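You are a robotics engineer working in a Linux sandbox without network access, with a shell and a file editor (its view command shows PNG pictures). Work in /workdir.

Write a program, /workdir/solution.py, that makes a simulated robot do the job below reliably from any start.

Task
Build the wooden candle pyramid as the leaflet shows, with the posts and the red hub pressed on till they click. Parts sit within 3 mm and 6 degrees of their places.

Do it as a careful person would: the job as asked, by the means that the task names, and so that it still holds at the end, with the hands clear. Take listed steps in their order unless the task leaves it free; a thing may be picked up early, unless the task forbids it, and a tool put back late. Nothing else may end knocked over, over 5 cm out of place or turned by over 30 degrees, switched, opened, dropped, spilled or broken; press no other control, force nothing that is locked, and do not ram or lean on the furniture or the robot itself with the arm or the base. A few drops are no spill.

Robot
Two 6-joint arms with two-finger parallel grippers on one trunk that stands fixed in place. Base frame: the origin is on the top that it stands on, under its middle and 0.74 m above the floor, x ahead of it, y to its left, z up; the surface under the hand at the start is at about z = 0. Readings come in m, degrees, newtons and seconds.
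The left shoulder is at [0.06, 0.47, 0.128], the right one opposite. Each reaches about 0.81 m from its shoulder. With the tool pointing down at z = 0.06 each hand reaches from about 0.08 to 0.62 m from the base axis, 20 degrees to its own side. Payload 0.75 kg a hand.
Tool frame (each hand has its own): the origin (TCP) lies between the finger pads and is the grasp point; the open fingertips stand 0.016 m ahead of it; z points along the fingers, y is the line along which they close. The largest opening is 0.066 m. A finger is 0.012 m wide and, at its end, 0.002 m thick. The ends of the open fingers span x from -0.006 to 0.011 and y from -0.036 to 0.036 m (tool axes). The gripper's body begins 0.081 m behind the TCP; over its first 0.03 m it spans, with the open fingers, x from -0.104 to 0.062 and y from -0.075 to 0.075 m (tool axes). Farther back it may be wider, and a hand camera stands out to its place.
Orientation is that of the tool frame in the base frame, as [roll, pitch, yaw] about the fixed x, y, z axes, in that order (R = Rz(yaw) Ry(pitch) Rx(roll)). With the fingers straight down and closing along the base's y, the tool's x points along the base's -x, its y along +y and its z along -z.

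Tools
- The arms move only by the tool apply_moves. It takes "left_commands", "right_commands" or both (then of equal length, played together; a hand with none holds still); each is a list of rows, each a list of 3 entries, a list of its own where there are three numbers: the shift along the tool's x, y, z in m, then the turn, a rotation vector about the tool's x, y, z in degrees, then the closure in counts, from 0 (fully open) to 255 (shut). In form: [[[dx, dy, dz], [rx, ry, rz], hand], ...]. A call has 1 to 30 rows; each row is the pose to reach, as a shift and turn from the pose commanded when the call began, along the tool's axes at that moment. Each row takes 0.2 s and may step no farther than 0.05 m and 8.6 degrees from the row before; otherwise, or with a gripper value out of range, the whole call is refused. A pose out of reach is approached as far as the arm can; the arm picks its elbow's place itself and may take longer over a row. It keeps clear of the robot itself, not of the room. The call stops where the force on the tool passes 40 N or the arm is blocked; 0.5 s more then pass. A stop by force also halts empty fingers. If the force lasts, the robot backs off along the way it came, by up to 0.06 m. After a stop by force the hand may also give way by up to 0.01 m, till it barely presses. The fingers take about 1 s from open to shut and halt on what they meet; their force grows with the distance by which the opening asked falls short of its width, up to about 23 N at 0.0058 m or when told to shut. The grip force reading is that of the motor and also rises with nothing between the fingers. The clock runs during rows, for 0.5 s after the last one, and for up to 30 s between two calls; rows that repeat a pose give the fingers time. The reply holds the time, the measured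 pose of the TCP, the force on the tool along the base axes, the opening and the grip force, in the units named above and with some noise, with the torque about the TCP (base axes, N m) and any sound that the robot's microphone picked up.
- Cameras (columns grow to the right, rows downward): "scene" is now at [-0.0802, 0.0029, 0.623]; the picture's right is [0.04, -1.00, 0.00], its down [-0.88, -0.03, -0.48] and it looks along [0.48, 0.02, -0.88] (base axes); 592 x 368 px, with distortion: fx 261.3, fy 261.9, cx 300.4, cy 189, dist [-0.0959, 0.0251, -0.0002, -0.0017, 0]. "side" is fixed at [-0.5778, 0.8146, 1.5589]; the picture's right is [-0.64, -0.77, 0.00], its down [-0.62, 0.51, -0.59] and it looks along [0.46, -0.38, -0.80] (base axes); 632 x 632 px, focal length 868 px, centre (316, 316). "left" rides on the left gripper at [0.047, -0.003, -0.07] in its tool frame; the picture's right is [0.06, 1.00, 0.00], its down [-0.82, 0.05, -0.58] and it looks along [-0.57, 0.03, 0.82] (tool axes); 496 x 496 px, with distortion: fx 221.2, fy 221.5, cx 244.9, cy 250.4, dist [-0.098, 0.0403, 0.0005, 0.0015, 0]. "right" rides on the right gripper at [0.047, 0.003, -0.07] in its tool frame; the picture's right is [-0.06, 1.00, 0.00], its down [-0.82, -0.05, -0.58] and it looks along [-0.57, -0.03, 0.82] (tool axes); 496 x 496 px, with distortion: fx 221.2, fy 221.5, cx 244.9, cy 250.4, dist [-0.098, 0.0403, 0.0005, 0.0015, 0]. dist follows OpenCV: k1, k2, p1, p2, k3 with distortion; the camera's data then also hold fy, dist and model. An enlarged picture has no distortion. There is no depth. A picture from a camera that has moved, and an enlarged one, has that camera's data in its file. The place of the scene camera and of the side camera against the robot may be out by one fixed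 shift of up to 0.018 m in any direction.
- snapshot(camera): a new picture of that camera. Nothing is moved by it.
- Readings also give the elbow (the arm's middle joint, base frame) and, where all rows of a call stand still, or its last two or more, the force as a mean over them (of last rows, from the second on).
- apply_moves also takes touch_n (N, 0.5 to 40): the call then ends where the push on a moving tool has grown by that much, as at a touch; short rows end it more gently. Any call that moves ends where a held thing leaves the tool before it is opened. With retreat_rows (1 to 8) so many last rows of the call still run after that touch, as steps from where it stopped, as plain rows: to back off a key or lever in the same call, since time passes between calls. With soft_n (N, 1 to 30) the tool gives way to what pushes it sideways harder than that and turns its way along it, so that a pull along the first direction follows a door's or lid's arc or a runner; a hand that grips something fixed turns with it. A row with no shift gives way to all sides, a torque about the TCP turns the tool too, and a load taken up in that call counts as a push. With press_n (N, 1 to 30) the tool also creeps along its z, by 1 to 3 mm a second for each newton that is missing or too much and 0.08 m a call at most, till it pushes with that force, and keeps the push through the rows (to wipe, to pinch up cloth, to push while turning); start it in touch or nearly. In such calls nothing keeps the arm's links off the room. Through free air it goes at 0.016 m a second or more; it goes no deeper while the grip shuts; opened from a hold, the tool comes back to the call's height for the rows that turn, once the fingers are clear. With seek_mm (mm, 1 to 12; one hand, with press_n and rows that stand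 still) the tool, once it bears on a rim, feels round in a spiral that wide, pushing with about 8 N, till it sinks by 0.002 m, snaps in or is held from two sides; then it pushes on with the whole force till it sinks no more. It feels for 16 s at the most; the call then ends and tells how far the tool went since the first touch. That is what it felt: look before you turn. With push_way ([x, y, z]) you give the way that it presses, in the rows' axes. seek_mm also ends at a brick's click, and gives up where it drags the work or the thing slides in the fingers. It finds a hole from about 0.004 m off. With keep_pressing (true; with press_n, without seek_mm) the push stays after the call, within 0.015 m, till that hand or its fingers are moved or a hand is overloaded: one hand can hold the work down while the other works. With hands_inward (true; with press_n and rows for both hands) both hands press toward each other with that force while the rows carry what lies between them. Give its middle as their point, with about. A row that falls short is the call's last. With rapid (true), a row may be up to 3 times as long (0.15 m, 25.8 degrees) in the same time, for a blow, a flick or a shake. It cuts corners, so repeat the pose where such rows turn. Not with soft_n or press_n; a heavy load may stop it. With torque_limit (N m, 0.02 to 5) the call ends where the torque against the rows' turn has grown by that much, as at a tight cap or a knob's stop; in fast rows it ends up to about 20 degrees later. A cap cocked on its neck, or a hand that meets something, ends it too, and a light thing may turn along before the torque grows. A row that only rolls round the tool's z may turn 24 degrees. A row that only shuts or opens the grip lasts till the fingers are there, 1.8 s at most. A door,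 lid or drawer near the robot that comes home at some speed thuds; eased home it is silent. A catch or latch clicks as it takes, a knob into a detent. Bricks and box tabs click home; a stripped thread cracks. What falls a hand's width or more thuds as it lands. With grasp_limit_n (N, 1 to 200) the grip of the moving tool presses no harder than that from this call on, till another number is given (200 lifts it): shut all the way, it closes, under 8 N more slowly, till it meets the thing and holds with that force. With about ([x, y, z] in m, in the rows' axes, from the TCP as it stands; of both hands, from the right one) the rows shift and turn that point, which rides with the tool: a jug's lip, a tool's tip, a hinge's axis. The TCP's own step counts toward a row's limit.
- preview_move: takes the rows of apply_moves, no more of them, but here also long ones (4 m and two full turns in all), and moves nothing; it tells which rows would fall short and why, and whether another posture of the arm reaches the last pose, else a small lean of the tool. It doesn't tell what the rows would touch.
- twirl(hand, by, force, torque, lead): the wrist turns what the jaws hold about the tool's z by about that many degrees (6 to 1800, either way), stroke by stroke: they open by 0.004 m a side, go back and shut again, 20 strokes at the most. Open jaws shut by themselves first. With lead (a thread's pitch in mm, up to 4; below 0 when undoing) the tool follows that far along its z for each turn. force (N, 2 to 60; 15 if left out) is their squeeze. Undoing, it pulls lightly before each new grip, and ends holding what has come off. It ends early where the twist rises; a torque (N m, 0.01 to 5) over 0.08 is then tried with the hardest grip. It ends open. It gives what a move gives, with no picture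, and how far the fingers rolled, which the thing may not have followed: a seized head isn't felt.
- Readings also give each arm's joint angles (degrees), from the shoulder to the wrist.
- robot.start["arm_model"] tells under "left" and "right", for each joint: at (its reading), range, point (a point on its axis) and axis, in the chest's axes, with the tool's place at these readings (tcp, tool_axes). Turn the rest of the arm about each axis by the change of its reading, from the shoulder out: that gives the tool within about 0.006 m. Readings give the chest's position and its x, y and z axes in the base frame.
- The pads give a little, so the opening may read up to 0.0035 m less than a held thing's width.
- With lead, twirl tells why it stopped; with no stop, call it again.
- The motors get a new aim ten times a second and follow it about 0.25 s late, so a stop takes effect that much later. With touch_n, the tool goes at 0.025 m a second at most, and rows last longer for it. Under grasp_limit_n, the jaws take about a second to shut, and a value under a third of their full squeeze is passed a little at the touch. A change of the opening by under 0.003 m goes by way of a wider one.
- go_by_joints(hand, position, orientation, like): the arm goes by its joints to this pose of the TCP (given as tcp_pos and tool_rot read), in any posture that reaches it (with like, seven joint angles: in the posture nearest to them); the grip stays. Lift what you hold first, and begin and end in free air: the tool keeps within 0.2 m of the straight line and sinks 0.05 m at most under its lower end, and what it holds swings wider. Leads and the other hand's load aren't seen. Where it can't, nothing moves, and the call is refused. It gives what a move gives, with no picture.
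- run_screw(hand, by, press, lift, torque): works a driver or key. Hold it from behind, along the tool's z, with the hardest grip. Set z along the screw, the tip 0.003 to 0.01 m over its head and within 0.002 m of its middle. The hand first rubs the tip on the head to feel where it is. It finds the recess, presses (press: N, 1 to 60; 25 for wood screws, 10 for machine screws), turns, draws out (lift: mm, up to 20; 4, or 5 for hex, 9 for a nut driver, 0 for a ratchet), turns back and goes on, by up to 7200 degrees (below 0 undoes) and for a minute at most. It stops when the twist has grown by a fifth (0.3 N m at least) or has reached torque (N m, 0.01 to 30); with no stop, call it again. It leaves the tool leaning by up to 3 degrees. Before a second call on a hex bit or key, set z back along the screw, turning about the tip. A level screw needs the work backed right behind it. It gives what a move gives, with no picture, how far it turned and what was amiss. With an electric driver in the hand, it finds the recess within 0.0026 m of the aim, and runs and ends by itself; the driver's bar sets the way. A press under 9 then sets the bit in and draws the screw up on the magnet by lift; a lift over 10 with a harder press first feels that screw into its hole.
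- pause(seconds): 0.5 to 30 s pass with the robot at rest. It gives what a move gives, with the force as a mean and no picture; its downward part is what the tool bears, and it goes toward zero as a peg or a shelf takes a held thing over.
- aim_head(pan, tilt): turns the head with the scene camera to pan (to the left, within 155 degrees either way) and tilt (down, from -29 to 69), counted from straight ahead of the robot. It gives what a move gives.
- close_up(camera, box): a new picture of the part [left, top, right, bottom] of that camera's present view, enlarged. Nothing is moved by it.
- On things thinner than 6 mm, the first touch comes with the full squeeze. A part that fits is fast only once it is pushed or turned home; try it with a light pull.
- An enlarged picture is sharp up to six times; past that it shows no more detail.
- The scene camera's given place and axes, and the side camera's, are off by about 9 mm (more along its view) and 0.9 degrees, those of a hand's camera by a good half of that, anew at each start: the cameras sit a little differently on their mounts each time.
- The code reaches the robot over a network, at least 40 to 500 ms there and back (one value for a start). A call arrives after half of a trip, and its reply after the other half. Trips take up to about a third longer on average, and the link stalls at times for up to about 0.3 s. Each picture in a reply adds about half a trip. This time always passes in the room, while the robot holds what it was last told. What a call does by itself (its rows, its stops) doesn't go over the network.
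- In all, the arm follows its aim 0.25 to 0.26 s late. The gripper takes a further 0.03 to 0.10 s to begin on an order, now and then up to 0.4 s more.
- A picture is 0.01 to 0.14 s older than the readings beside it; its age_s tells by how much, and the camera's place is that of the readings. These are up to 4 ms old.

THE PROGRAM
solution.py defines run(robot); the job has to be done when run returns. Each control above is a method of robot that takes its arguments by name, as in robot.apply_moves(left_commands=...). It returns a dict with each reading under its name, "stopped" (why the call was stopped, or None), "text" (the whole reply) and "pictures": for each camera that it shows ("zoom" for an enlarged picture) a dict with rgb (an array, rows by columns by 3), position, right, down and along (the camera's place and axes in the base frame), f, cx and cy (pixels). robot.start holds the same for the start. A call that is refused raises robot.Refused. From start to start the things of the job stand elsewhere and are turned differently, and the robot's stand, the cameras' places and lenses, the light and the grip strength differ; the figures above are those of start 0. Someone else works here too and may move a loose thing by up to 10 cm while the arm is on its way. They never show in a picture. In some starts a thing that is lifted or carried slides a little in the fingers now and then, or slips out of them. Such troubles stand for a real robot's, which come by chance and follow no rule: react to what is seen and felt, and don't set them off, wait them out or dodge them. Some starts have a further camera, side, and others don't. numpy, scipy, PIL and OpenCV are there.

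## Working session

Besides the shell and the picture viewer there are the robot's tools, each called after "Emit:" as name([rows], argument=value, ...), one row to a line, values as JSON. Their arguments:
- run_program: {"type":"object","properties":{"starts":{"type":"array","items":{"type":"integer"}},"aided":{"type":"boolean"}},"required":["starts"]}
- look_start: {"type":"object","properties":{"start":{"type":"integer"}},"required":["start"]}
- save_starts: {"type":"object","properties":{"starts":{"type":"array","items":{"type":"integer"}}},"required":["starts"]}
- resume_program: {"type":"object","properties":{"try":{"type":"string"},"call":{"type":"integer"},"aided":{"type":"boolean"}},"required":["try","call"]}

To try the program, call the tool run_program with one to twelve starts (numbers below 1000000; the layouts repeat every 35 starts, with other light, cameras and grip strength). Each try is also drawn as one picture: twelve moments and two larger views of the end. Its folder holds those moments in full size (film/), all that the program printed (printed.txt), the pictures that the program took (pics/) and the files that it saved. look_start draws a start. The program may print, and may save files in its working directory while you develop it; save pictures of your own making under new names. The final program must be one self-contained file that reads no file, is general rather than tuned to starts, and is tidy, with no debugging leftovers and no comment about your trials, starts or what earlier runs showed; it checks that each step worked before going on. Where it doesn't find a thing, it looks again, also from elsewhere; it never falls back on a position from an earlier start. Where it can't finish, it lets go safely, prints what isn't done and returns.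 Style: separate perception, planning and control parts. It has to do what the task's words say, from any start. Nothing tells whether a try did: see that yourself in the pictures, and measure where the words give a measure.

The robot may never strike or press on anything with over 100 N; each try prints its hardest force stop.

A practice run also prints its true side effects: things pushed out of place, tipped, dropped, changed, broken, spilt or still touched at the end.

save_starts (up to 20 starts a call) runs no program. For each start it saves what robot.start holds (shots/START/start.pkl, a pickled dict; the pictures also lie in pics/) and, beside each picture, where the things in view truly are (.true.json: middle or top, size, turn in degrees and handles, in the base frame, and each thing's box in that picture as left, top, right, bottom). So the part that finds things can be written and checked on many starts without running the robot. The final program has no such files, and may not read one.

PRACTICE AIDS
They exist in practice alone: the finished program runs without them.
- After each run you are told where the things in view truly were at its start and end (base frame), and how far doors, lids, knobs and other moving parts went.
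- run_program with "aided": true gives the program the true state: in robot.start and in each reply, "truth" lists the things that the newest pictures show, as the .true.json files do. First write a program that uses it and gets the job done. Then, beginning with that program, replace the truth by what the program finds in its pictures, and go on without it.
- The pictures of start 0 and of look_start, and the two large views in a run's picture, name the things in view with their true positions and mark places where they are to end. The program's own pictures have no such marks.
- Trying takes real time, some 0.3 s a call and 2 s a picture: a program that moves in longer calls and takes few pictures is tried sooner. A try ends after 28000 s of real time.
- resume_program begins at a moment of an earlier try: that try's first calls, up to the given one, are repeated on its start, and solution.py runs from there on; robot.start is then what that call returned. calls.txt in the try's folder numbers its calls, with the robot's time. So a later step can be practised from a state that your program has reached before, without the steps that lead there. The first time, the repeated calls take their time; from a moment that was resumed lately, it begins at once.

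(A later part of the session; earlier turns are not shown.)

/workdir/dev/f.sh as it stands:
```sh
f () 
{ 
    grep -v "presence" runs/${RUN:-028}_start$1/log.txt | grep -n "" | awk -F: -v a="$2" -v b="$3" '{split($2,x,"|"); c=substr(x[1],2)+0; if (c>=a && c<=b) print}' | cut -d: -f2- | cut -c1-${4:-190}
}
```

Emit:
run_program(starts=[46,48,44,35,36,38,40,43,47,49,53,54], aided=true)

```text
start 46: the program ran to its end; ended at 1542 s after 812 calls; force stops 0; side effects: none; picture: runs/031_start46/film.png
truly, at the start (base frame, m): pyramid base middle [0.332, 0.03, 0.016], turned -89.0 degrees; turntable middle [0.393, -0.248, 0.076], turned 0.0 degrees; wooden snowman middle [0.371, -0.143, 0.025], turned -170.0 degrees; wooden snowman middle [0.191, -0.208, 0.025], turned 62.0 degrees; wooden snowman middle [0.212, -0.139, 0.025], turned -88.0 degrees; small red candle middle [0.109, -0.263, 0.028], turned -122.0 degrees; small red candle middle [0.284, -0.342, 0.028], turned 91.0 degrees; red crossbar middle [0.107, 0.089, 0.006], turned -113.0 degrees; wooden vane middle [0.508, 0.269, 0.006], turned -73.0 degrees; wooden vane middle [0.369, 0.393, 0.02], turned -180.0 degrees; wooden vane middle [0.34, 0.227, 0.006], turned -114.0 degrees; wooden vane middle [0.201, 0.48, 0.006], turned 43.0 degrees; wooden vane middle [0.219, 0.296, 0.006], turned 61.0 degrees; wooden vane middle [0.527, 0.123, 0.006], turned -112.0 degrees; turned post middle [0.315, -0.224, 0.061], turned -85.0 degrees; turned post middle [0.28, -0.285, 0.061], turned -95.0 degrees
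truly, at the end (base frame, m): pyramid base middle [0.333, 0.03, 0.016], turned -89.0 degrees; turntable middle [0.332, 0.03, 0.095], turned 179.0 degrees; wooden snowman middle [0.333, 0.064, 0.052], turned 145.0 degrees; wooden snowman middle [0.302, 0.013, 0.052], turned -161.0 degrees; wooden snowman middle [0.361, 0.012, 0.052], turned 167.0 degrees; small red candle middle [0.414, 0.031, 0.046], turned 21.0 degrees; small red candle middle [0.251, 0.029, 0.046], turned 40.0 degrees; red crossbar middle [0.332, 0.029, 0.127], turned -89.0 degrees; wooden vane middle [0.38, 0.076, 0.174], turned 44.0 degrees; wooden vane middle [0.396, 0.011, 0.174], turned -16.0 degrees; wooden vane middle [0.285, -0.016, 0.175], turned -136.0 degrees; wooden vane middle [0.317, 0.095, 0.174], turned 104.0 degrees; wooden vane middle [0.348, -0.034, 0.174], turned -76.0 degrees; wooden vane middle [0.268, 0.048, 0.175], turned 164.0 degrees; turned post middle [0.334, -0.044, 0.077], turned -54.0 degrees; turned post middle [0.331, 0.104, 0.077], turned -109.0 degrees
Setback: the candle has turned in the fingers
Setback: the candle would not go in
Setback: the vane is not in the hand as it should be
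The pyramid is built.

start 48: the program ran to its end; ended at 973 s after 569 calls; force stops 0; side effects: none; picture: runs/031_start48/film.png
truly, at the start (base frame, m): pyramid base middle [0.383, -0.08, 0.016], turned -100.0 degrees; turntable middle [0.434, -0.299, 0.076], turned 50.0 degrees; wooden snowman middle [0.365, -0.436, 0.025], turned -39.0 degrees; wooden snowman middle [0.525, -0.545, 0.025], turned -28.0 degrees; wooden snowman middle [0.55, -0.203, 0.025], turned 43.0 degrees; small red candle middle [0.279, -0.409, 0.028], turned 130.0 degrees; small red candle middle [0.114, -0.1, 0.028], turned -150.0 degrees; red crossbar middle [0.134, 0.3, 0.006], turned -138.0 degrees; wooden vane middle [0.306, 0.424, 0.006], turned -35.0 degrees; wooden vane middle [0.369, 0.293, 0.02], turned -180.0 degrees; wooden vane middle [0.495, 0.258, 0.006], turned -43.0 degrees; wooden vane middle [0.369, 0.193, 0.02], turned -180.0 degrees; wooden vane middle [0.152, 0.024, 0.006], turned -159.0 degrees; wooden vane middle [0.37, 0.093, 0.02], turned -180.0 degrees; turned post middle [0.251, -0.338, 0.061], turned -120.0 degrees; turned post middle [0.432, -0.52, 0.061], turned -109.0 degrees
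truly, at the end (base frame, m): pyramid base middle [0.383, -0.08, 0.016], turned -100.0 degrees; turntable middle [0.383, -0.08, 0.095], turned -36.0 degrees; wooden snowman middle [0.418, -0.084, 0.052], turned -93.0 degrees; wooden snowman middle [0.363, -0.107, 0.052], turned 99.0 degrees; wooden snowman middle [0.37, -0.049, 0.052], turned -118.0 degrees; small red candle middle [0.464, -0.095, 0.046], turned 137.0 degrees; small red candle middle [0.302, -0.065, 0.046], turned -114.0 degrees; red crossbar middle [0.384, -0.08, 0.127], turned 80.0 degrees; wooden vane middle [0.45, -0.087, 0.175], turned -6.0 degrees; wooden vane middle [0.411, -0.141, 0.175], turned -66.0 degrees; wooden vane middle [0.356, -0.02, 0.174], turned 114.0 degrees; wooden vane middle [0.317, -0.073, 0.174], turned 174.0 degrees; wooden vane middle [0.422, -0.026, 0.174], turned 54.0 degrees; wooden vane middle [0.345, -0.134, 0.175], turned -126.0 degrees; turned post middle [0.396, -0.007, 0.077], turned -100.0 degrees; turned post middle [0.37, -0.153, 0.077], turned -46.0 degrees
The pyramid is built.

start 44: the program ran to its end; ended at 1548 s after 784 calls; force stops 0; side effects: none; picture: runs/031_start44/film.png
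truly, at the start (base frame, m): pyramid base middle [0.34, 0.023, 0.016], turned -90.0 degrees; turntable middle [0.527, -0.154, 0.076], turned 71.0 degrees; wooden snowman middle [0.236, -0.26, 0.025], turned -178.0 degrees; wooden snowman middle [0.181, 0.111, 0.025], turned 80.0 degrees; wooden snowman middle [0.522, -0.355, 0.025], turned 89.0 degrees; small red candle middle [0.351, -0.116, 0.028], turned 4.0 degrees; small red candle middle [0.398, -0.31, 0.028], turned 157.0 degrees; red crossbar middle [0.149, 0.209, 0.006], turned 25.0 degrees; wooden vane middle [0.512, 0.08, 0.006], turned -80.0 degrees; wooden vane middle [0.495, 0.313, 0.006], turned 173.0 degrees; wooden vane middle [0.498, 0.492, 0.006], turned 26.0 degrees; wooden vane middle [0.351, 0.29, 0.02], turned -178.0 degrees; wooden vane middle [0.141, 0.337, 0.006], turned 44.0 degrees; wooden vane middle [0.469, 0.231, 0.006], turned 47.0 degrees; turned post middle [0.351, -0.255, 0.061], turned -127.0 degrees; turned post middle [0.524, -0.317, 0.061], turned -91.0 degrees
truly, at the end (base frame, m): pyramid base middle [0.34, 0.023, 0.016], turned -90.0 degrees; turntable middle [0.34, 0.023, 0.095], turned -28.0 degrees; wooden snowman middle [0.324, -0.007, 0.052], turned -15.0 degrees; wooden snowman middle [0.322, 0.052, 0.052], turned -42.0 degrees; wooden snowman middle [0.374, 0.024, 0.052], turned -125.0 degrees; small red candle middle [0.423, 0.024, 0.046], turned 52.0 degrees; small red candle middle [0.259, 0.023, 0.046], turned 163.0 degrees; red crossbar middle [0.34, 0.023, 0.127], turned 90.0 degrees; wooden vane middle [0.28, 0.052, 0.174], turned 154.0 degrees; wooden vane middle [0.4, -0.006, 0.174], turned -26.0 degrees; wooden vane middle [0.395, 0.06, 0.174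], turned 34.0 degrees; wooden vane middle [0.345, -0.043, 0.174], turned -86.0 degrees; wooden vane middle [0.336, 0.09, 0.174], turned 94.0 degrees; wooden vane middle [0.285, -0.014, 0.175], turned -146.0 degrees; turned post middle [0.34, 0.097, 0.077], turned -94.0 degrees; turned post middle [0.341, -0.051, 0.077], turned -47.0 degrees
Setback: the right arm has no free way
Setback: the candle has turned in the fingers
Setback: the vane would not go in
The pyramid is built.

start 35: the program ran to its end; ended at 1182 s after 740 calls; force stops 0; side effects: none; picture: runs/031_start35/film.png
truly, at the start (base frame, m): pyramid base middle [0.394, -0.011, 0.016], turned -68.0 degrees; turntable middle [0.498, -0.279, 0.076], turned -177.0 degrees; wooden snowman middle [0.282, -0.396, 0.025], turned 106.0 degrees; wooden snowman middle [0.134, 0.05, 0.025], turned 170.0 degrees; wooden snowman middle [0.241, -0.255, 0.025], turned -145.0 degrees; small red candle middle [0.472, -0.178, 0.028], turned -52.0 degrees; small red candle middle [0.179, 0.044, 0.028], turned -81.0 degrees; red crossbar middle [0.255, 0.41, 0.006], turned -165.0 degrees; wooden vane middle [0.266, 0.544, 0.006], turned -34.0 degrees; wooden vane middle [0.145, 0.254, 0.006], turned 170.0 degrees; wooden vane middle [0.369, 0.343, 0.02], turned -180.0 degrees; wooden vane middle [0.266, 0.196, 0.006], turned 114.0 degrees; wooden vane middle [0.503, 0.31, 0.006], turned -126.0 degrees; wooden vane middle [0.494, 0.209, 0.006], turned 152.0 degrees; turned post middle [0.231, -0.109, 0.061], turned -92.0 degrees; turned post middle [0.508, -0.381, 0.061], turned -85.0 degrees
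truly, at the end (base frame, m): pyramid base middle [0.395, -0.011, 0.016], turned -68.0 degrees; turntable middle [0.394, -0.011, 0.095], turned 27.0 degrees; wooden snowman middle [0.361, -0.009, 0.052], turned -93.0 degrees; wooden snowman middle [0.413, 0.018, 0.052], turned -132.0 degrees; wooden snowman middle [0.41, -0.041, 0.052], turned 29.0 degrees; small red candle middle [0.319, -0.042, 0.046], turned 2.0 degrees; small red candle middle [0.471, 0.019, 0.046], turned -91.0 degrees; red crossbar middle [0.395, -0.011, 0.127], turned 112.0 degrees; wooden vane middle [0.359, -0.067, 0.174], turned -122.0 degrees; wooden vane middle [0.425, -0.07, 0.174], turned -63.0 degrees; wooden vane middle [0.43, 0.045, 0.175], turned 57.0 degrees; wooden vane middle [0.461, -0.014, 0.174], turned -3.0 degrees; wooden vane middle [0.328, -0.006, 0.175], turned 175.0 degrees; wooden vane middle [0.364, 0.048, 0.175], turned 118.0 degrees; turned post middle [0.367, 0.057, 0.077], turned -70.0 degrees; turned post middle [0.422, -0.08, 0.077], turned -47.0 degrees
The pyramid is built.

start 36: the program ran to its end; ended at 601 s after 331 calls; force stops 0; side effects: pyramid snowman is still touched; picture: runs/031_start36/film.png
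truly, at the start (base frame, m): pyramid base middle [0.302, -0.104, 0.016], turned -15.0 degrees; turntable middle [0.447, -0.336, 0.076], turned -176.0 degrees; wooden snowman middle [0.13, -0.363, 0.025], turned 54.0 degrees; wooden snowman middle [0.293, -0.426, 0.025], turned 72.0 degrees; wooden snowman middle [0.315, -0.283, 0.025], turned 166.0 degrees; small red candle middle [0.129, -0.296, 0.028], turned 171.0 degrees; small red candle middle [0.551, -0.244, 0.028], turned 142.0 degrees; red crossbar middle [0.19, 0.067, 0.006], turned -171.0 degrees; wooden vane middle [0.347, 0.234, 0.006], turned -62.0 degrees; wooden vane middle [0.191, 0.347, 0.006], turned -67.0 degrees; wooden vane middle [0.311, 0.395, 0.006], turned 4.0 degrees; wooden vane middle [0.134, 0.194, 0.006], turned -45.0 degrees; wooden vane middle [0.487, 0.298, 0.006], turned 60.0 degrees; wooden vane middle [0.473, -0.056, 0.006], turned 67.0 degrees; turned post middle [0.34, -0.355, 0.061], turned -116.0 degrees; turned post middle [0.272, -0.378, 0.061], turned -86.0 degrees
truly, at the end (base frame, m): pyramid base middle [0.302, -0.104, 0.016], turned -15.0 degrees; turntable middle [0.302, -0.104, 0.095], turned -62.0 degrees; wooden snowman middle [0.132, -0.377, 0.026], turned 18.0 degrees; wooden snowman middle [0.331, -0.122, 0.052], turned 102.0 degrees; wooden snowman middle [0.272, -0.12, 0.052], turned -120.0 degrees; small red candle middle [0.129, -0.296, 0.028], turned 171.0 degrees; small red candle middle [0.551, -0.244, 0.028], turned 142.0 degrees; red crossbar middle [0.19, 0.067, 0.006], turned -171.0 degrees; wooden vane middle [0.347, 0.234, 0.006], turned -62.0 degrees; wooden vane middle [0.191, 0.347, 0.006], turned -67.0 degrees; wooden vane middle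 [0.311, 0.395, 0.006], turned 4.0 degrees; wooden vane middle [0.134, 0.194, 0.006], turned -45.0 degrees; wooden vane middle [0.487, 0.298, 0.006], turned 60.0 degrees; wooden vane middle [0.473, -0.056, 0.006], turned 67.0 degrees; turned post middle [0.34, -0.355, 0.061], turned -116.0 degrees; turned post middle [0.272, -0.378, 0.061], turned -86.0 degrees
Setback: stopped in row 3 (right hand): the held thing left the tool; the commanded pose is now the measured one
Setback: no snowman can be brought to its place
Setback: no snowman can be brought to its place
Setback: no snowman can be brought to its place
Setback: no snowman can be brought to its place
Not done: fitting 1 x snowman, fitting 2 x post, fitting 2 x candle, fitting 1 x crossbar, fitting 1 x hub, fitting 6 x vane

start 38: the program ran to its end; ended at 1182 s after 705 calls; force stops 0; side effects: none; picture: runs/031_start38/film.png
truly, at the start (base frame, m): pyramid base middle [0.331, -0.063, 0.016], turned -88.0 degrees; turntable middle [0.431, -0.263, 0.076], turned -6.0 degrees; wooden snowman middle [0.438, -0.43, 0.025], turned -104.0 degrees; wooden snowman middle [0.516, -0.27, 0.025], turned 99.0 degrees; wooden snowman middle [0.278, -0.387, 0.025], turned 106.0 degrees; small red candle middle [0.403, -0.35, 0.028], turned 125.0 degrees; small red candle middle [0.297, -0.289, 0.028], turned 122.0 degrees; red crossbar middle [0.275, 0.159, 0.006], turned -90.0 degrees; wooden vane middle [0.502, 0.411, 0.006], turned 67.0 degrees; wooden vane middle [0.388, 0.448, 0.006], turned 62.0 degrees; wooden vane middle [0.285, 0.347, 0.006], turned 106.0 degrees; wooden vane middle [0.369, 0.193, 0.02], turned -180.0 degrees; wooden vane middle [0.493, 0.164, 0.006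], turned -58.0 degrees; wooden vane middle [0.161, 0.151, 0.006], turned 125.0 degrees; turned post middle [0.245, -0.315, 0.061], turned -87.0 degrees; turned post middle [0.505, -0.463, 0.061], turned -88.0 degrees
truly, at the end (base frame, m): pyramid base middle [0.331, -0.063, 0.016], turned -88.0 degrees; turntable middle [0.331, -0.062, 0.095], turned -153.0 degrees; wooden snowman middle [0.365, -0.064, 0.052], turned 148.0 degrees; wooden snowman middle [0.315, -0.032, 0.052], turned 34.0 degrees; wooden snowman middle [0.312, -0.091, 0.052], turned 0.0 degrees; small red candle middle [0.249, -0.065, 0.046], turned 171.0 degrees; small red candle middle [0.413, -0.06, 0.046], turned 132.0 degrees; red crossbar middle [0.33, -0.063, 0.127], turned -88.0 degrees; wooden vane middle [0.334, 0.004, 0.174], turned 87.0 degrees; wooden vane middle [0.275, -0.027, 0.175], turned 147.0 degrees; wooden vane middle [0.272, -0.093, 0.175], turned -153.0 degrees; wooden vane middle [0.327, -0.129, 0.174], turned -93.0 degrees; wooden vane middle [0.39, -0.032, 0.175], turned 27.0 degrees; wooden vane middle [0.387, -0.098, 0.174], turned -33.0 degrees; turned post middle [0.329, 0.011, 0.077], turned -69.0 degrees; turned post middle [0.333, -0.137, 0.077], turned -43.0 degrees
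Setback: the snowman would not go in
The pyramid is built.

start 40: the program ran to its end; ended at 1080 s after 564 calls; force stops 0; side effects: none; picture: runs/031_start40/film.png
truly, at the start (base frame, m): pyramid base middle [0.34, 0.023, 0.016], turned -90.0 degrees; turntable middle [0.392, -0.173, 0.076], turned 84.0 degrees; wooden snowman middle [0.172, -0.113, 0.025], turned 2.0 degrees; wooden snowman middle [0.253, -0.277, 0.025], turned 160.0 degrees; wooden snowman middle [0.211, -0.425, 0.025], turned -96.0 degrees; small red candle middle [0.183, -0.042, 0.028], turned -98.0 degrees; small red candle middle [0.225, -0.143, 0.028], turned -108.0 degrees; red crossbar middle [0.276, 0.27, 0.006], turned -94.0 degrees; wooden vane middle [0.205, 0.455, 0.006], turned -142.0 degrees; wooden vane middle [0.148, 0.305, 0.006], turned -159.0 degrees; wooden vane middle [0.503, 0.492, 0.006], turned 71.0 degrees; wooden vane middle [0.11, 0.117, 0.006], turned 159.0 degrees; wooden vane middle [0.483, 0.283, 0.006], turned 47.0 degrees; wooden vane middle [0.364, 0.215, 0.02], turned -174.0 degrees; turned post middle [0.315, -0.257, 0.061], turned -66.0 degrees; turned post middle [0.415, -0.41, 0.061], turned -64.0 degrees
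truly, at the end (base frame, m): pyramid base middle [0.34, 0.023, 0.016], turned -90.0 degrees; turntable middle [0.34, 0.023, 0.095], turned -28.0 degrees; wooden snowman middle [0.374, 0.024, 0.052], turned -148.0 degrees; wooden snowman middle [0.322, 0.052, 0.052], turned 146.0 degrees; wooden snowman middle [0.324, -0.007, 0.052], turned 176.0 degrees; small red candle middle [0.258, 0.023, 0.046], turned -88.0 degrees; small red candle middle [0.422, 0.023, 0.046], turned -146.0 degrees; red crossbar middle [0.34, 0.023, 0.127], turned -90.0 degrees; wooden vane middle [0.399, -0.008, 0.174], turned -28.0 degrees; wooden vane middle [0.396, 0.058, 0.174], turned 32.0 degrees; wooden vane middle [0.284, -0.013, 0.175], turned -148.0 degrees; wooden vane middle [0.281, 0.054, 0.175], turned 152.0 degrees; wooden vane middle [0.338, 0.089, 0.174], turned 92.0 degrees; wooden vane middle [0.343, -0.044, 0.175], turned -88.0 degrees; turned post middle [0.34, 0.097, 0.077], turned -21.0 degrees; turned post middle [0.34, -0.051, 0.077], turned -19.0 degrees
The pyramid is built.

start 43: the program ran to its end; ended at 1203 s after 620 calls; force stops 0; side effects: none; picture: runs/031_start43/film.png
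truly, at the start (base frame, m): pyramid base middle [0.34, 0.023, 0.016], turned -90.0 degrees; turntable middle [0.288, -0.478, 0.076], turned 134.0 degrees; wooden snowman middle [0.513, 0.108, 0.025], turned 139.0 degrees; wooden snowman middle [0.232, -0.275, 0.025], turned 164.0 degrees; wooden snowman middle [0.265, -0.149, 0.025], turned -12.0 degrees; small red candle middle [0.414, -0.176, 0.028], turned 99.0 degrees; small red candle middle [0.484, 0.019, 0.028], turned 2.0 degrees; red crossbar middle [0.07, 0.129, 0.006], turned 87.0 degrees; wooden vane middle [0.37, 0.443, 0.02], turned 180.0 degrees; wooden vane middle [0.37, 0.393, 0.02], turned -180.0 degrees; wooden vane middle [0.208, 0.535, 0.006], turned 98.0 degrees; wooden vane middle [0.474, 0.324, 0.006], turned 49.0 degrees; wooden vane middle [0.486, 0.198, 0.006], turned -88.0 degrees; wooden vane middle [0.258, 0.234, 0.006], turned -72.0 degrees; turned post middle [0.367, -0.195, 0.061], turned -116.0 degrees; turned post middle [0.478, -0.356, 0.061], turned -89.0 degrees
truly, at the end (base frame, m): pyramid base middle [0.34, 0.023, 0.016], turned -90.0 degrees; turntable middle [0.34, 0.023, 0.095], turned 127.0 degrees; wooden snowman middle [0.368, 0.043, 0.052], turned -16.0 degrees; wooden snowman middle [0.309, 0.036, 0.052], turned -4.0 degrees; wooden snowman middle [0.344, -0.011, 0.052], turned 179.0 degrees; small red candle middle [0.422, 0.023, 0.046], turned 166.0 degrees; small red candle middle [0.258, 0.023, 0.046], turned -10.0 degrees; red crossbar middle [0.34, 0.022, 0.127], turned 90.0 degrees; wooden vane middle [0.392, -0.018, 0.174], turned -38.0 degrees; wooden vane middle [0.349, 0.088, 0.174], turned 82.0 degrees; wooden vane middle [0.278, -0.002, 0.174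], turned -158.0 degrees; wooden vane middle [0.288, 0.063, 0.174], turned 142.0 degrees; wooden vane middle [0.331, -0.043, 0.174], turned -98.0 degrees; wooden vane middle [0.401, 0.048, 0.174], turned 22.0 degrees; turned post middle [0.34, 0.097, 0.077], turned -40.0 degrees; turned post middle [0.34, -0.051, 0.077], turned -42.0 degrees
The pyramid is built.

start 47: the program ran to its end; ended at 1039 s after 564 calls; force stops 0; side effects: none; picture: runs/031_start47/film.png
truly, at the start (base frame, m): pyramid base middle [0.214, -0.001, 0.016], turned 80.0 degrees; turntable middle [0.408, -0.141, 0.076], turned 92.0 degrees; wooden snowman middle [0.465, 0.01, 0.025], turned 59.0 degrees; wooden snowman middle [0.139, -0.357, 0.025], turned -72.0 degrees; wooden snowman middle [0.211, -0.463, 0.025], turned 40.0 degrees; small red candle middle [0.161, -0.15, 0.028], turned 21.0 degrees; small red candle middle [0.405, 0.086, 0.028], turned 115.0 degrees; red crossbar middle [0.182, 0.27, 0.006], turned 123.0 degrees; wooden vane middle [0.225, 0.484, 0.006], turned 20.0 degrees; wooden vane middle [0.489, 0.145, 0.006], turned 122.0 degrees; wooden vane middle [0.356, 0.339, 0.02], turned 176.0 degrees; wooden vane middle [0.494, 0.405, 0.006], turned 54.0 degrees; wooden vane middle [0.349, 0.239, 0.02], turned 176.0 degrees; wooden vane middle [0.346, 0.189, 0.02], turned 176.0 degrees; turned post middle [0.264, -0.175, 0.061], turned -100.0 degrees; turned post middle [0.339, -0.323, 0.061], turned -93.0 degrees
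truly, at the end (base frame, m): pyramid base middle [0.215, -0.001, 0.016], turned 80.0 degrees; turntable middle [0.215, -0.001, 0.095], turned 111.0 degrees; wooden snowman middle [0.21, -0.035, 0.052], turned 109.0 degrees; wooden snowman middle [0.246, 0.012, 0.052], turned -169.0 degrees; wooden snowman middle [0.188, 0.02, 0.052], turned 30.0 degrees; small red candle middle [0.295, -0.015, 0.046], turned -24.0 degrees; small red candle middle [0.134, 0.013, 0.046], turned 86.0 degrees; red crossbar middle [0.215, -0.001, 0.127], turned 80.0 degrees; wooden vane middle [0.244, 0.059, 0.175], turned 64.0 degrees; wooden vane middle [0.148, -0.006, 0.174], turned -176.0 degrees; wooden vane middle [0.186, -0.061, 0.174], turned -116.0 degrees; wooden vane middle [0.177, 0.054, 0.174], turned 124.0 degrees; wooden vane middle [0.281, 0.004, 0.175], turned 4.0 degrees; wooden vane middle [0.252, -0.056, 0.175], turned -56.0 degrees; turned post middle [0.227, 0.072, 0.077], turned -110.0 degrees; turned post middle [0.202, -0.074, 0.077], turned -45.0 degrees
Setback: the turntable has turned in the fingers
The pyramid is built.

start 49: the program ran to its end; ended at 1167 s after 670 calls; force stops 1, the hardest at 40 N; side effects: none; picture: runs/031_start49/film.png
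truly, at the start (base frame, m): pyramid base middle [0.391, 0.032, 0.016], turned -90.0 degrees; turntable middle [0.566, -0.189, 0.076], turned -72.0 degrees; wooden snowman middle [0.391, -0.318, 0.025], turned 103.0 degrees; wooden snowman middle [0.162, -0.331, 0.025], turned -10.0 degrees; wooden snowman middle [0.445, -0.408, 0.025], turned -2.0 degrees; small red candle middle [0.205, -0.057, 0.028], turned -98.0 degrees; small red candle middle [0.244, -0.028, 0.028], turned 51.0 degrees; red crossbar middle [0.219, 0.206, 0.006], turned -1.0 degrees; wooden vane middle [0.317, 0.367, 0.006], turned 173.0 degrees; wooden vane middle [0.335, 0.506, 0.006], turned -142.0 degrees; wooden vane middle [0.465, 0.349, 0.006], turned 99.0 degrees; wooden vane middle [0.133, 0.344, 0.006], turned 16.0 degrees; wooden vane middle [0.134, 0.109, 0.006], turned -13.0 degrees; wooden vane middle [0.473, 0.212, 0.006], turned -98.0 degrees; turned post middle [0.329, -0.226, 0.061], turned -82.0 degrees; turned post middle [0.318, -0.316, 0.061], turned -101.0 degrees
truly, at the end (base frame, m): pyramid base middle [0.391, 0.032, 0.016], turned -90.0 degrees; turntable middle [0.39, 0.032, 0.095], turned 66.0 degrees; wooden snowman middle [0.386, 0.066, 0.052], turned -128.0 degrees; wooden snowman middle [0.363, 0.012, 0.052], turned -63.0 degrees; wooden snowman middle [0.422, 0.018, 0.052], turned -144.0 degrees; small red candle middle [0.472, 0.032, 0.046], turned -126.0 degrees; small red candle middle [0.309, 0.032, 0.046], turned 71.0 degrees; red crossbar middle [0.39, 0.033, 0.127], turned -90.0 degrees; wooden vane middle [0.337, -0.007, 0.174], turned -144.0 degrees; wooden vane middle [0.397, -0.034, 0.174], turned -84.0 degrees; wooden vane middle [0.384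, 0.098, 0.175], turned 96.0 degrees; wooden vane middle [0.444, 0.071, 0.175], turned 36.0 degrees; wooden vane middle [0.33, 0.059, 0.174], turned 156.0 degrees; wooden vane middle [0.451, 0.005, 0.174], turned -24.0 degrees; turned post middle [0.39, -0.042, 0.077], turned -69.0 degrees; turned post middle [0.391, 0.106, 0.077], turned -71.0 degrees
Setback: the hub is not where it was
Setback: stopped in row 1 (left hand): the force on the tool passed its limit at 40 N (the readings are from after the stop); the commanded pose is now the measured one
Setback: the vane is not where it was
The pyramid is built.

start 53: the program ran to its end; ended at 1185 s after 702 calls; force stops 0; side effects: none; picture: runs/031_start53/film.png
truly, at the start (base frame, m): pyramid base middle [0.294, -0.03, 0.016], turned 12.0 degrees; turntable middle [0.349, -0.287, 0.076], turned 175.0 degrees; wooden snowman middle [0.635, -0.193, 0.025], turned 29.0 degrees; wooden snowman middle [0.057, -0.136, 0.025], turned -55.0 degrees; wooden snowman middle [0.152, -0.251, 0.025], turned -82.0 degrees; small red candle middle [0.268, -0.256, 0.028], turned -27.0 degrees; small red candle middle [0.457, -0.461, 0.028], turned 8.0 degrees; red crossbar middle [0.237, 0.414, 0.006], turned 106.0 degrees; wooden vane middle [0.476, 0.238, 0.006], turned 75.0 degrees; wooden vane middle [0.511, 0.392, 0.006], turned -96.0 degrees; wooden vane middle [0.34, 0.518, 0.006], turned -84.0 degrees; wooden vane middle [0.367, 0.299, 0.02], turned 178.0 degrees; wooden vane middle [0.495, 0.004, 0.006], turned -98.0 degrees; wooden vane middle [0.167, 0.204, 0.006], turned 41.0 degrees; turned post middle [0.388, -0.183, 0.061], turned -100.0 degrees; turned post middle [0.519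, -0.405, 0.061], turned -116.0 degrees
truly, at the end (base frame, m): pyramid base middle [0.294, -0.03, 0.016], turned 12.0 degrees; turntable middle [0.294, -0.03, 0.095], turned -140.0 degrees; wooden snowman middle [0.282, -0.062, 0.052], turned 32.0 degrees; wooden snowman middle [0.328, -0.024, 0.052], turned -95.0 degrees; wooden snowman middle [0.272, -0.003, 0.052], turned 64.0 degrees; small red candle middle [0.277, 0.05, 0.046], turned -64.0 degrees; small red candle middle [0.312, -0.11, 0.046], turned 61.0 degrees; red crossbar middle [0.294, -0.03, 0.127], turned 12.0 degrees; wooden vane middle [0.235, -0.059, 0.175], turned -154.0 degrees; wooden vane middle [0.239, 0.007, 0.174], turned 146.0 degrees; wooden vane middle [0.354, -0.001, 0.174], turned 26.0 degrees; wooden vane middle [0.349, -0.067, 0.174], turned -34.0 degrees; wooden vane middle [0.299, 0.036, 0.174], turned 86.0 degrees; wooden vane middle [0.289, -0.096, 0.174], turned -94.0 degrees; turned post middle [0.367, -0.014, 0.077], turned -103.0 degrees; turned post middle [0.222, -0.045, 0.077], turned -60.0 degrees
The pyramid is built.

start 54: the program ran to its end; ended at 1190 s after 667 calls; force stops 0; side effects: none; picture: runs/031_start54/film.png
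truly, at the start (base frame, m): pyramid base middle [0.37, -0.01, 0.016], turned -157.0 degrees; turntable middle [0.489, -0.47, 0.076], turned 75.0 degrees; wooden snowman middle [0.538, -0.213, 0.025], turned 105.0 degrees; wooden snowman middle [0.253, -0.33, 0.025], turned -122.0 degrees; wooden snowman middle [0.463, -0.216, 0.025], turned -34.0 degrees; small red candle middle [0.521, -0.332, 0.028], turned 173.0 degrees; small red candle middle [0.446, -0.349, 0.028], turned -113.0 degrees; red crossbar middle [0.155, 0.24, 0.006], turned 110.0 degrees; wooden vane middle [0.349, 0.544, 0.006], turned -135.0 degrees; wooden vane middle [0.481, 0.204, 0.006], turned 80.0 degrees; wooden vane middle [0.369, 0.343, 0.02], turned 180.0 degrees; wooden vane middle [0.369, 0.293, 0.02], turned 180.0 degrees; wooden vane middle [0.288, 0.178, 0.006], turned -167.0 degrees; wooden vane middle [0.573, 0.408, 0.006], turned 113.0 degrees; turned post middle [0.32, -0.241, 0.061], turned -58.0 degrees; turned post middle [0.423, -0.309, 0.061], turned -106.0 degrees
truly, at the end (base frame, m): pyramid base middle [0.371, -0.009, 0.016], turned -157.0 degrees; turntable middle [0.37, -0.009, 0.095], turned -23.0 degrees; wooden snowman middle [0.405, -0.005, 0.052], turned -127.0 degrees; wooden snowman middle [0.357, -0.04, 0.052], turned -102.0 degrees; wooden snowman middle [0.35, 0.018, 0.052], turned -99.0 degrees; small red candle middle [0.403, -0.085, 0.046], turned -154.0 degrees; small red candle middle [0.339, 0.066, 0.046], turned -126.0 degrees; red crossbar middle [0.37, -0.009, 0.127], turned 23.0 degrees; wooden vane middle [0.38, -0.075, 0.174], turned -82.0 degrees; wooden vane middle [0.309, 0.016, 0.174], turned 158.0 degrees; wooden vane middle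 [0.423, 0.032, 0.174], turned 38.0 degrees; wooden vane middle [0.432, -0.034, 0.174], turned -22.0 degrees; wooden vane middle [0.361, 0.057, 0.175], turned 98.0 degrees; wooden vane middle [0.318, -0.05, 0.174], turned -142.0 degrees; turned post middle [0.439, 0.019, 0.077], turned -35.0 degrees; turned post middle [0.302, -0.038, 0.077], turned -84.0 degrees
The pyramid is built.
```

```bash
cd /workdir; python dev/stats.py 031 | grep ==; . dev/f.sh; export RUN=031; grep -n "SETBACK" runs/031_start36/log.txt; tail -75 runs/031_start36/log.txt | grep -v "approach off\|glide" | cut -c1-190
```

```text
== turntable: 10/13 at first try
== snowman: 29/36 at first try
== post: 20/22 at first try
== candle: 12/25 at first try
== crossbar: 10/11 at first try
== hub: 9/11 at first try
== vane: 49/67 at first try
154:[132|240] !!!!! SETBACK stopped in row 3 (right hand): the held thing left the tool; the commanded pose is now the measured one
166:[143|252] !!!!! SETBACK no snowman can be brought to its place
170:[146|252] !!!!! SETBACK no snowman can be brought to its place
323:[239|497] !!!!! SETBACK no snowman can be brought to its place
456:[331|601] !!!!! SETBACK no snowman can be brought to its place
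[282|518]   fit 156 scene snowman FAIL sup 0.13 n 206 sur 1.4 [ 0.5   0.72 -6.88 -2.46  1.3  -0.17]
[282|518]   FORGET snowman [146.1 432.8  12.8] yaw 80 tilt 95.5
[283|518]   fit 157 scene snowman FAIL sup 0.08 n 141 sur 1.2 [-0.42 -0.72  4.87  3.54  0.86  0.27]
[283|518]   FORGET snowman [158.3 452.1  12.8] yaw -160 tilt 95.5
[284|518]   fit 158 scene snowman FAIL sup 0.16 n 43 sur 2.9 [-0.12  6.31  9.28 -8.33  2.32 -0.93]
[284|518]   FORGET snowman [164.8 468.6  12.8] yaw 150 tilt 95.5
[285|518]   fit 159 scene snowman FAIL sup 0.17 n 92 sur 1.9 [-0.67  5.08  5.64  0.95 -0.88  0.06]
[285|518]   FORGET snowman [150.3 448.3  12.8] yaw 90 tilt 95.5
[287|518]   fit 160 scene snowman FAIL sup 0.10 n 156 sur 2.9 [-0.01 11.41  3.56 -7.6  -0.08 -0.54]
[287|518]   FORGET snowman [159.8 422.9  12.8] yaw 110 tilt 95.5
[288|518]   fit 161 scene snowman FAIL sup 0.11 n 221 sur 0.5 [ 0.13  1.75 -1.35  1.1   0.11  0.08]
[288|518]   FORGET snowman [145.7 437.3  12.8] yaw 80 tilt 95.5
[289|518]   fit 162 scene snowman FAIL sup 0.03 n 217 sur 0.8 [ 0.23  2.05 -2.09 -3.74  0.51 -0.27]
[289|518]   FORGET snowman [140.5 444.   12.8] yaw 50 tilt 95.5
[290|518]   fit 163 scene snowman FAIL sup 0.14 n 91 sur 0.9 [-0.28 -0.19  3.49  2.51  1.07  0.18]
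[290|518]   FORGET snowman [157.6 458.2  12.8] yaw -170 tilt 95.5
[295|550]   fit 164 scene snowman FAIL sup 0.33 n 219 sur 0.4 [-1.48  1.3  -0.   -0.    0.   -0.  ]
[295|550]   FORGET snowman [ 135.2 -381.3   -0. ] yaw 0 tilt 0.0
[296|550]   fit 165 scene snowman FAIL sup 0.18 n 196 sur 0.4 [-0.12 -0.91  1.12 -2.77 -0.27 -0.21]
[296|550]   FORGET snowman [ 139.9 -372.5   12.8] yaw -140 tilt 95.5
[297|550]   fit 166 scene snowman FAIL sup 0.20 n 203 sur 1.2 [-0.38  1.17  4.98  3.77  0.21  0.27]
[297|550]   FORGET snowman [ 134.8 -367.6   12.8] yaw -110 tilt 95.5
[298|550]   fit 167 scene snowman FAIL sup 0.15 n 215 sur 0.3 [-0.02 -1.08  0.11 -0.97  0.3  -0.06]
[298|550]   FORGET snowman [ 145.8 -380.5   12.8] yaw 180 tilt 95.5
[299|550]   fit 168 scene snowman FAIL sup 0.33 n 224 sur 0.8 [ 0.09 -2.78  0.73 -1.45  1.62 -0.09]
[299|550]   FORGET snowman [ 127.8 -372.3   12.8] yaw -50 tilt 95.5
[301|550]   fit 169 scene snowman FAIL sup 0.38 n 218 sur 0.1 [-0.52  0.26  0.   -0.    0.   -0.  ]
[301|550]   FORGET snowman [ 133.5 -381.8   -0. ] yaw 0 tilt 0.0
[302|550]   fit 170 scene snowman FAIL sup 0.16 n 218 sur 0.1 [-0.01  0.27  0.03 -0.2  -0.24 -0.01]
[302|550]   FORGET snowman [ 141.1 -373.3   12.8] yaw -150 tilt 95.5
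[303|550]   fit 171 scene snowman FAIL sup 0.20 n 203 sur 0.7 [-0.   -1.79  0.38  4.75  0.91  0.35]
[303|550]   FORGET snowman [ 134.7 -372.7   12.8] yaw -100 tilt 95.5
[304|550]   fit 172 scene snowman FAIL sup 0.17 n 222 sur 0.4 [-0.05  0.58  1.01  3.28  0.08  0.23]
[304|550]   FORGET snowman [ 139.8 -385.8   12.8] yaw 150 tilt 95.5
[305|550]   fit 173 scene snowman FAIL sup 0.13 n 217 sur 0.4 [-0.09 -1.55  1.29  0.26  0.47  0.02]
[305|550]   FORGET snowman [ 144.7 -381.5   12.8] yaw 180 tilt 95.5
[307|550]   fit 174 scene snowman FAIL sup 0.34 n 218 sur 0.3 [-0.8   1.23 -0.   -0.    0.   -0.  ]
[307|550]   FORGET snowman [ 134.5 -381.3    0. ] yaw 0 tilt 0.0
[308|550]   fit 175 scene snowman FAIL sup 0.18 n 198 sur 0.2 [-0.04 -0.62  0.31 -1.86  0.22 -0.15]
[308|550]   FORGET snowman [ 139.2 -373.1   12.8] yaw -140 tilt 95.5
[309|550]   fit 176 scene snowman FAIL sup 0.18 n 200 sur 1.5 [-0.62 -0.61  6.81  0.83 -0.51  0.06]
[309|550]   FORGET snowman [ 131.4 -365.4   12.8] yaw -90 tilt 95.5
[310|550]   fit 177 scene snowman FAIL sup 0.19 n 203 sur 1.1 [-0.28  2.02  3.89  5.3   0.26  0.38]
[310|550]   FORGET snowman [ 134.1 -368.2   12.8] yaw -110 tilt 95.5
[311|550]   fit 178 scene snowman FAIL sup 0.17 n 220 sur 0.5 [-0.08  1.28  1.36  2.41  0.13  0.17]
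[311|550]   FORGET snowman [ 140.7 -385.4   12.8] yaw 150 tilt 95.5
[315|550]   fit 179 scene snowman FAIL sup 0.37 n 219 sur 0.5 [ 2.2  -1.16 -0.   -0.    0.01 -0.  ]
[315|550]   FORGET snowman [ 131.7 -378.4   -0. ] yaw 0 tilt 0.0
[316|550]   fit 180 scene snowman FAIL sup 0.17 n 202 sur 2.0 [-0.67  3.78  8.05  4.46 -0.61  0.29]
[316|550]   FORGET snowman [ 133.4 -363.3   12.8] yaw -110 tilt 95.5
[317|550]   fit 181 scene snowman FAIL sup 0.17 n 254 sur 0.7 [-0.06 -3.09  1.37 -0.52 -0.43 -0.03]
[317|550]   FORGET snowman [ 118.7 -384.8   12.8] yaw 40 tilt 95.5
[318|550]   fit 182 scene snowman FAIL sup 0.12 n 232 sur 0.8 [-0.25 -0.8   2.92 -2.38 -0.77 -0.13]
[318|550]   FORGET snowman [ 119.7 -381.1   12.8] yaw 10 tilt 95.5
[319|550]   fit 183 scene snowman FAIL sup 0.25 n 228 sur 1.7 [-0.61  1.71  6.23  7.4  -0.9   0.43]
[319|550]   FORGET snowman [ 117.9 -373.9   12.8] yaw -30 tilt 95.5
[321|550]   fit 184 scene snowman FAIL sup 0.37 n 219 sur 0.4 [ 1.73 -0.57 -0.   -0.    0.   -0.  ]
[321|550]   FORGET snowman [ 132.2 -379.     0. ] yaw 0 tilt 0.0
[322|550]   fit 185 scene snowman FAIL sup 0.13 n 243 sur 0.6 [ 0.05 -1.16 -0.63  4.61 -0.93  0.32]
[322|550]   FORGET snowman [ 123.8 -386.9   12.8] yaw 60 tilt 95.5
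[323|550]   fit 186 scene snowman FAIL sup 0.17 n 203 sur 0.3 [ 0.01  1.22  0.09 -1.79 -0.26 -0.12]
[323|550]   FORGET snowman [ 133.8 -363.9   12.8] yaw -110 tilt 95.5
[324|550]   fit 187 scene snowman FAIL sup 0.10 n 206 sur 0.9 [ 0.36  0.16 -3.56 -1.29 -1.09 -0.08]
[324|550]   FORGET snowman [ 138.8 -377.8   12.8] yaw -170 tilt 95.5
[325|550]   fit 188 scene snowman FAIL sup 0.16 n 198 sur 0.8 [-0.21  2.49  2.38  0.02 -0.71  0.03]
[325|550]   FORGET snowman [ 138.9 -368.7   12.8] yaw -140 tilt 95.5
[326|581] travel left to [309.  -7. 195.] [-62.  13.  86.   0.  46.  -0.] room 25.0 25.0
[328|586]   fit 189 left turntable ok sup 0.89 n 251 sur 0.8 [ 0.32 -0.75  0.17 -0.12 -0.01 -0.2 ]
[328|586]   turned turntable by -0.3 lead 1061
[328|586]   in seat? sno 0.06
[330|586]   fit 190 left snowman ok sup 0.52 n 226 sur 0.5 [-1.06 -4.55 -0.    0.01  0.01  0.  ]
[330|586]   FOUND snowman [ 124.5 -379.7   -0. ] yaw -0 tilt 0.0
[330|586] travel left to [399. 422. 373.] [ -8.  -8.  72.   0. 100.   0.] room 25.0 25.0
[331|601] !!!!! SETBACK no snowman can be brought to its place
[331|601] END free ['snowman', 'post', 'post', 'candle', 'candle', 'crossbar', 'hub', 'vane', 'vane', 'vane', 'vane', 'vane', 'vane'] real 1348 cpu 308 {'measure': 105, 'measure_turning': 47
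```

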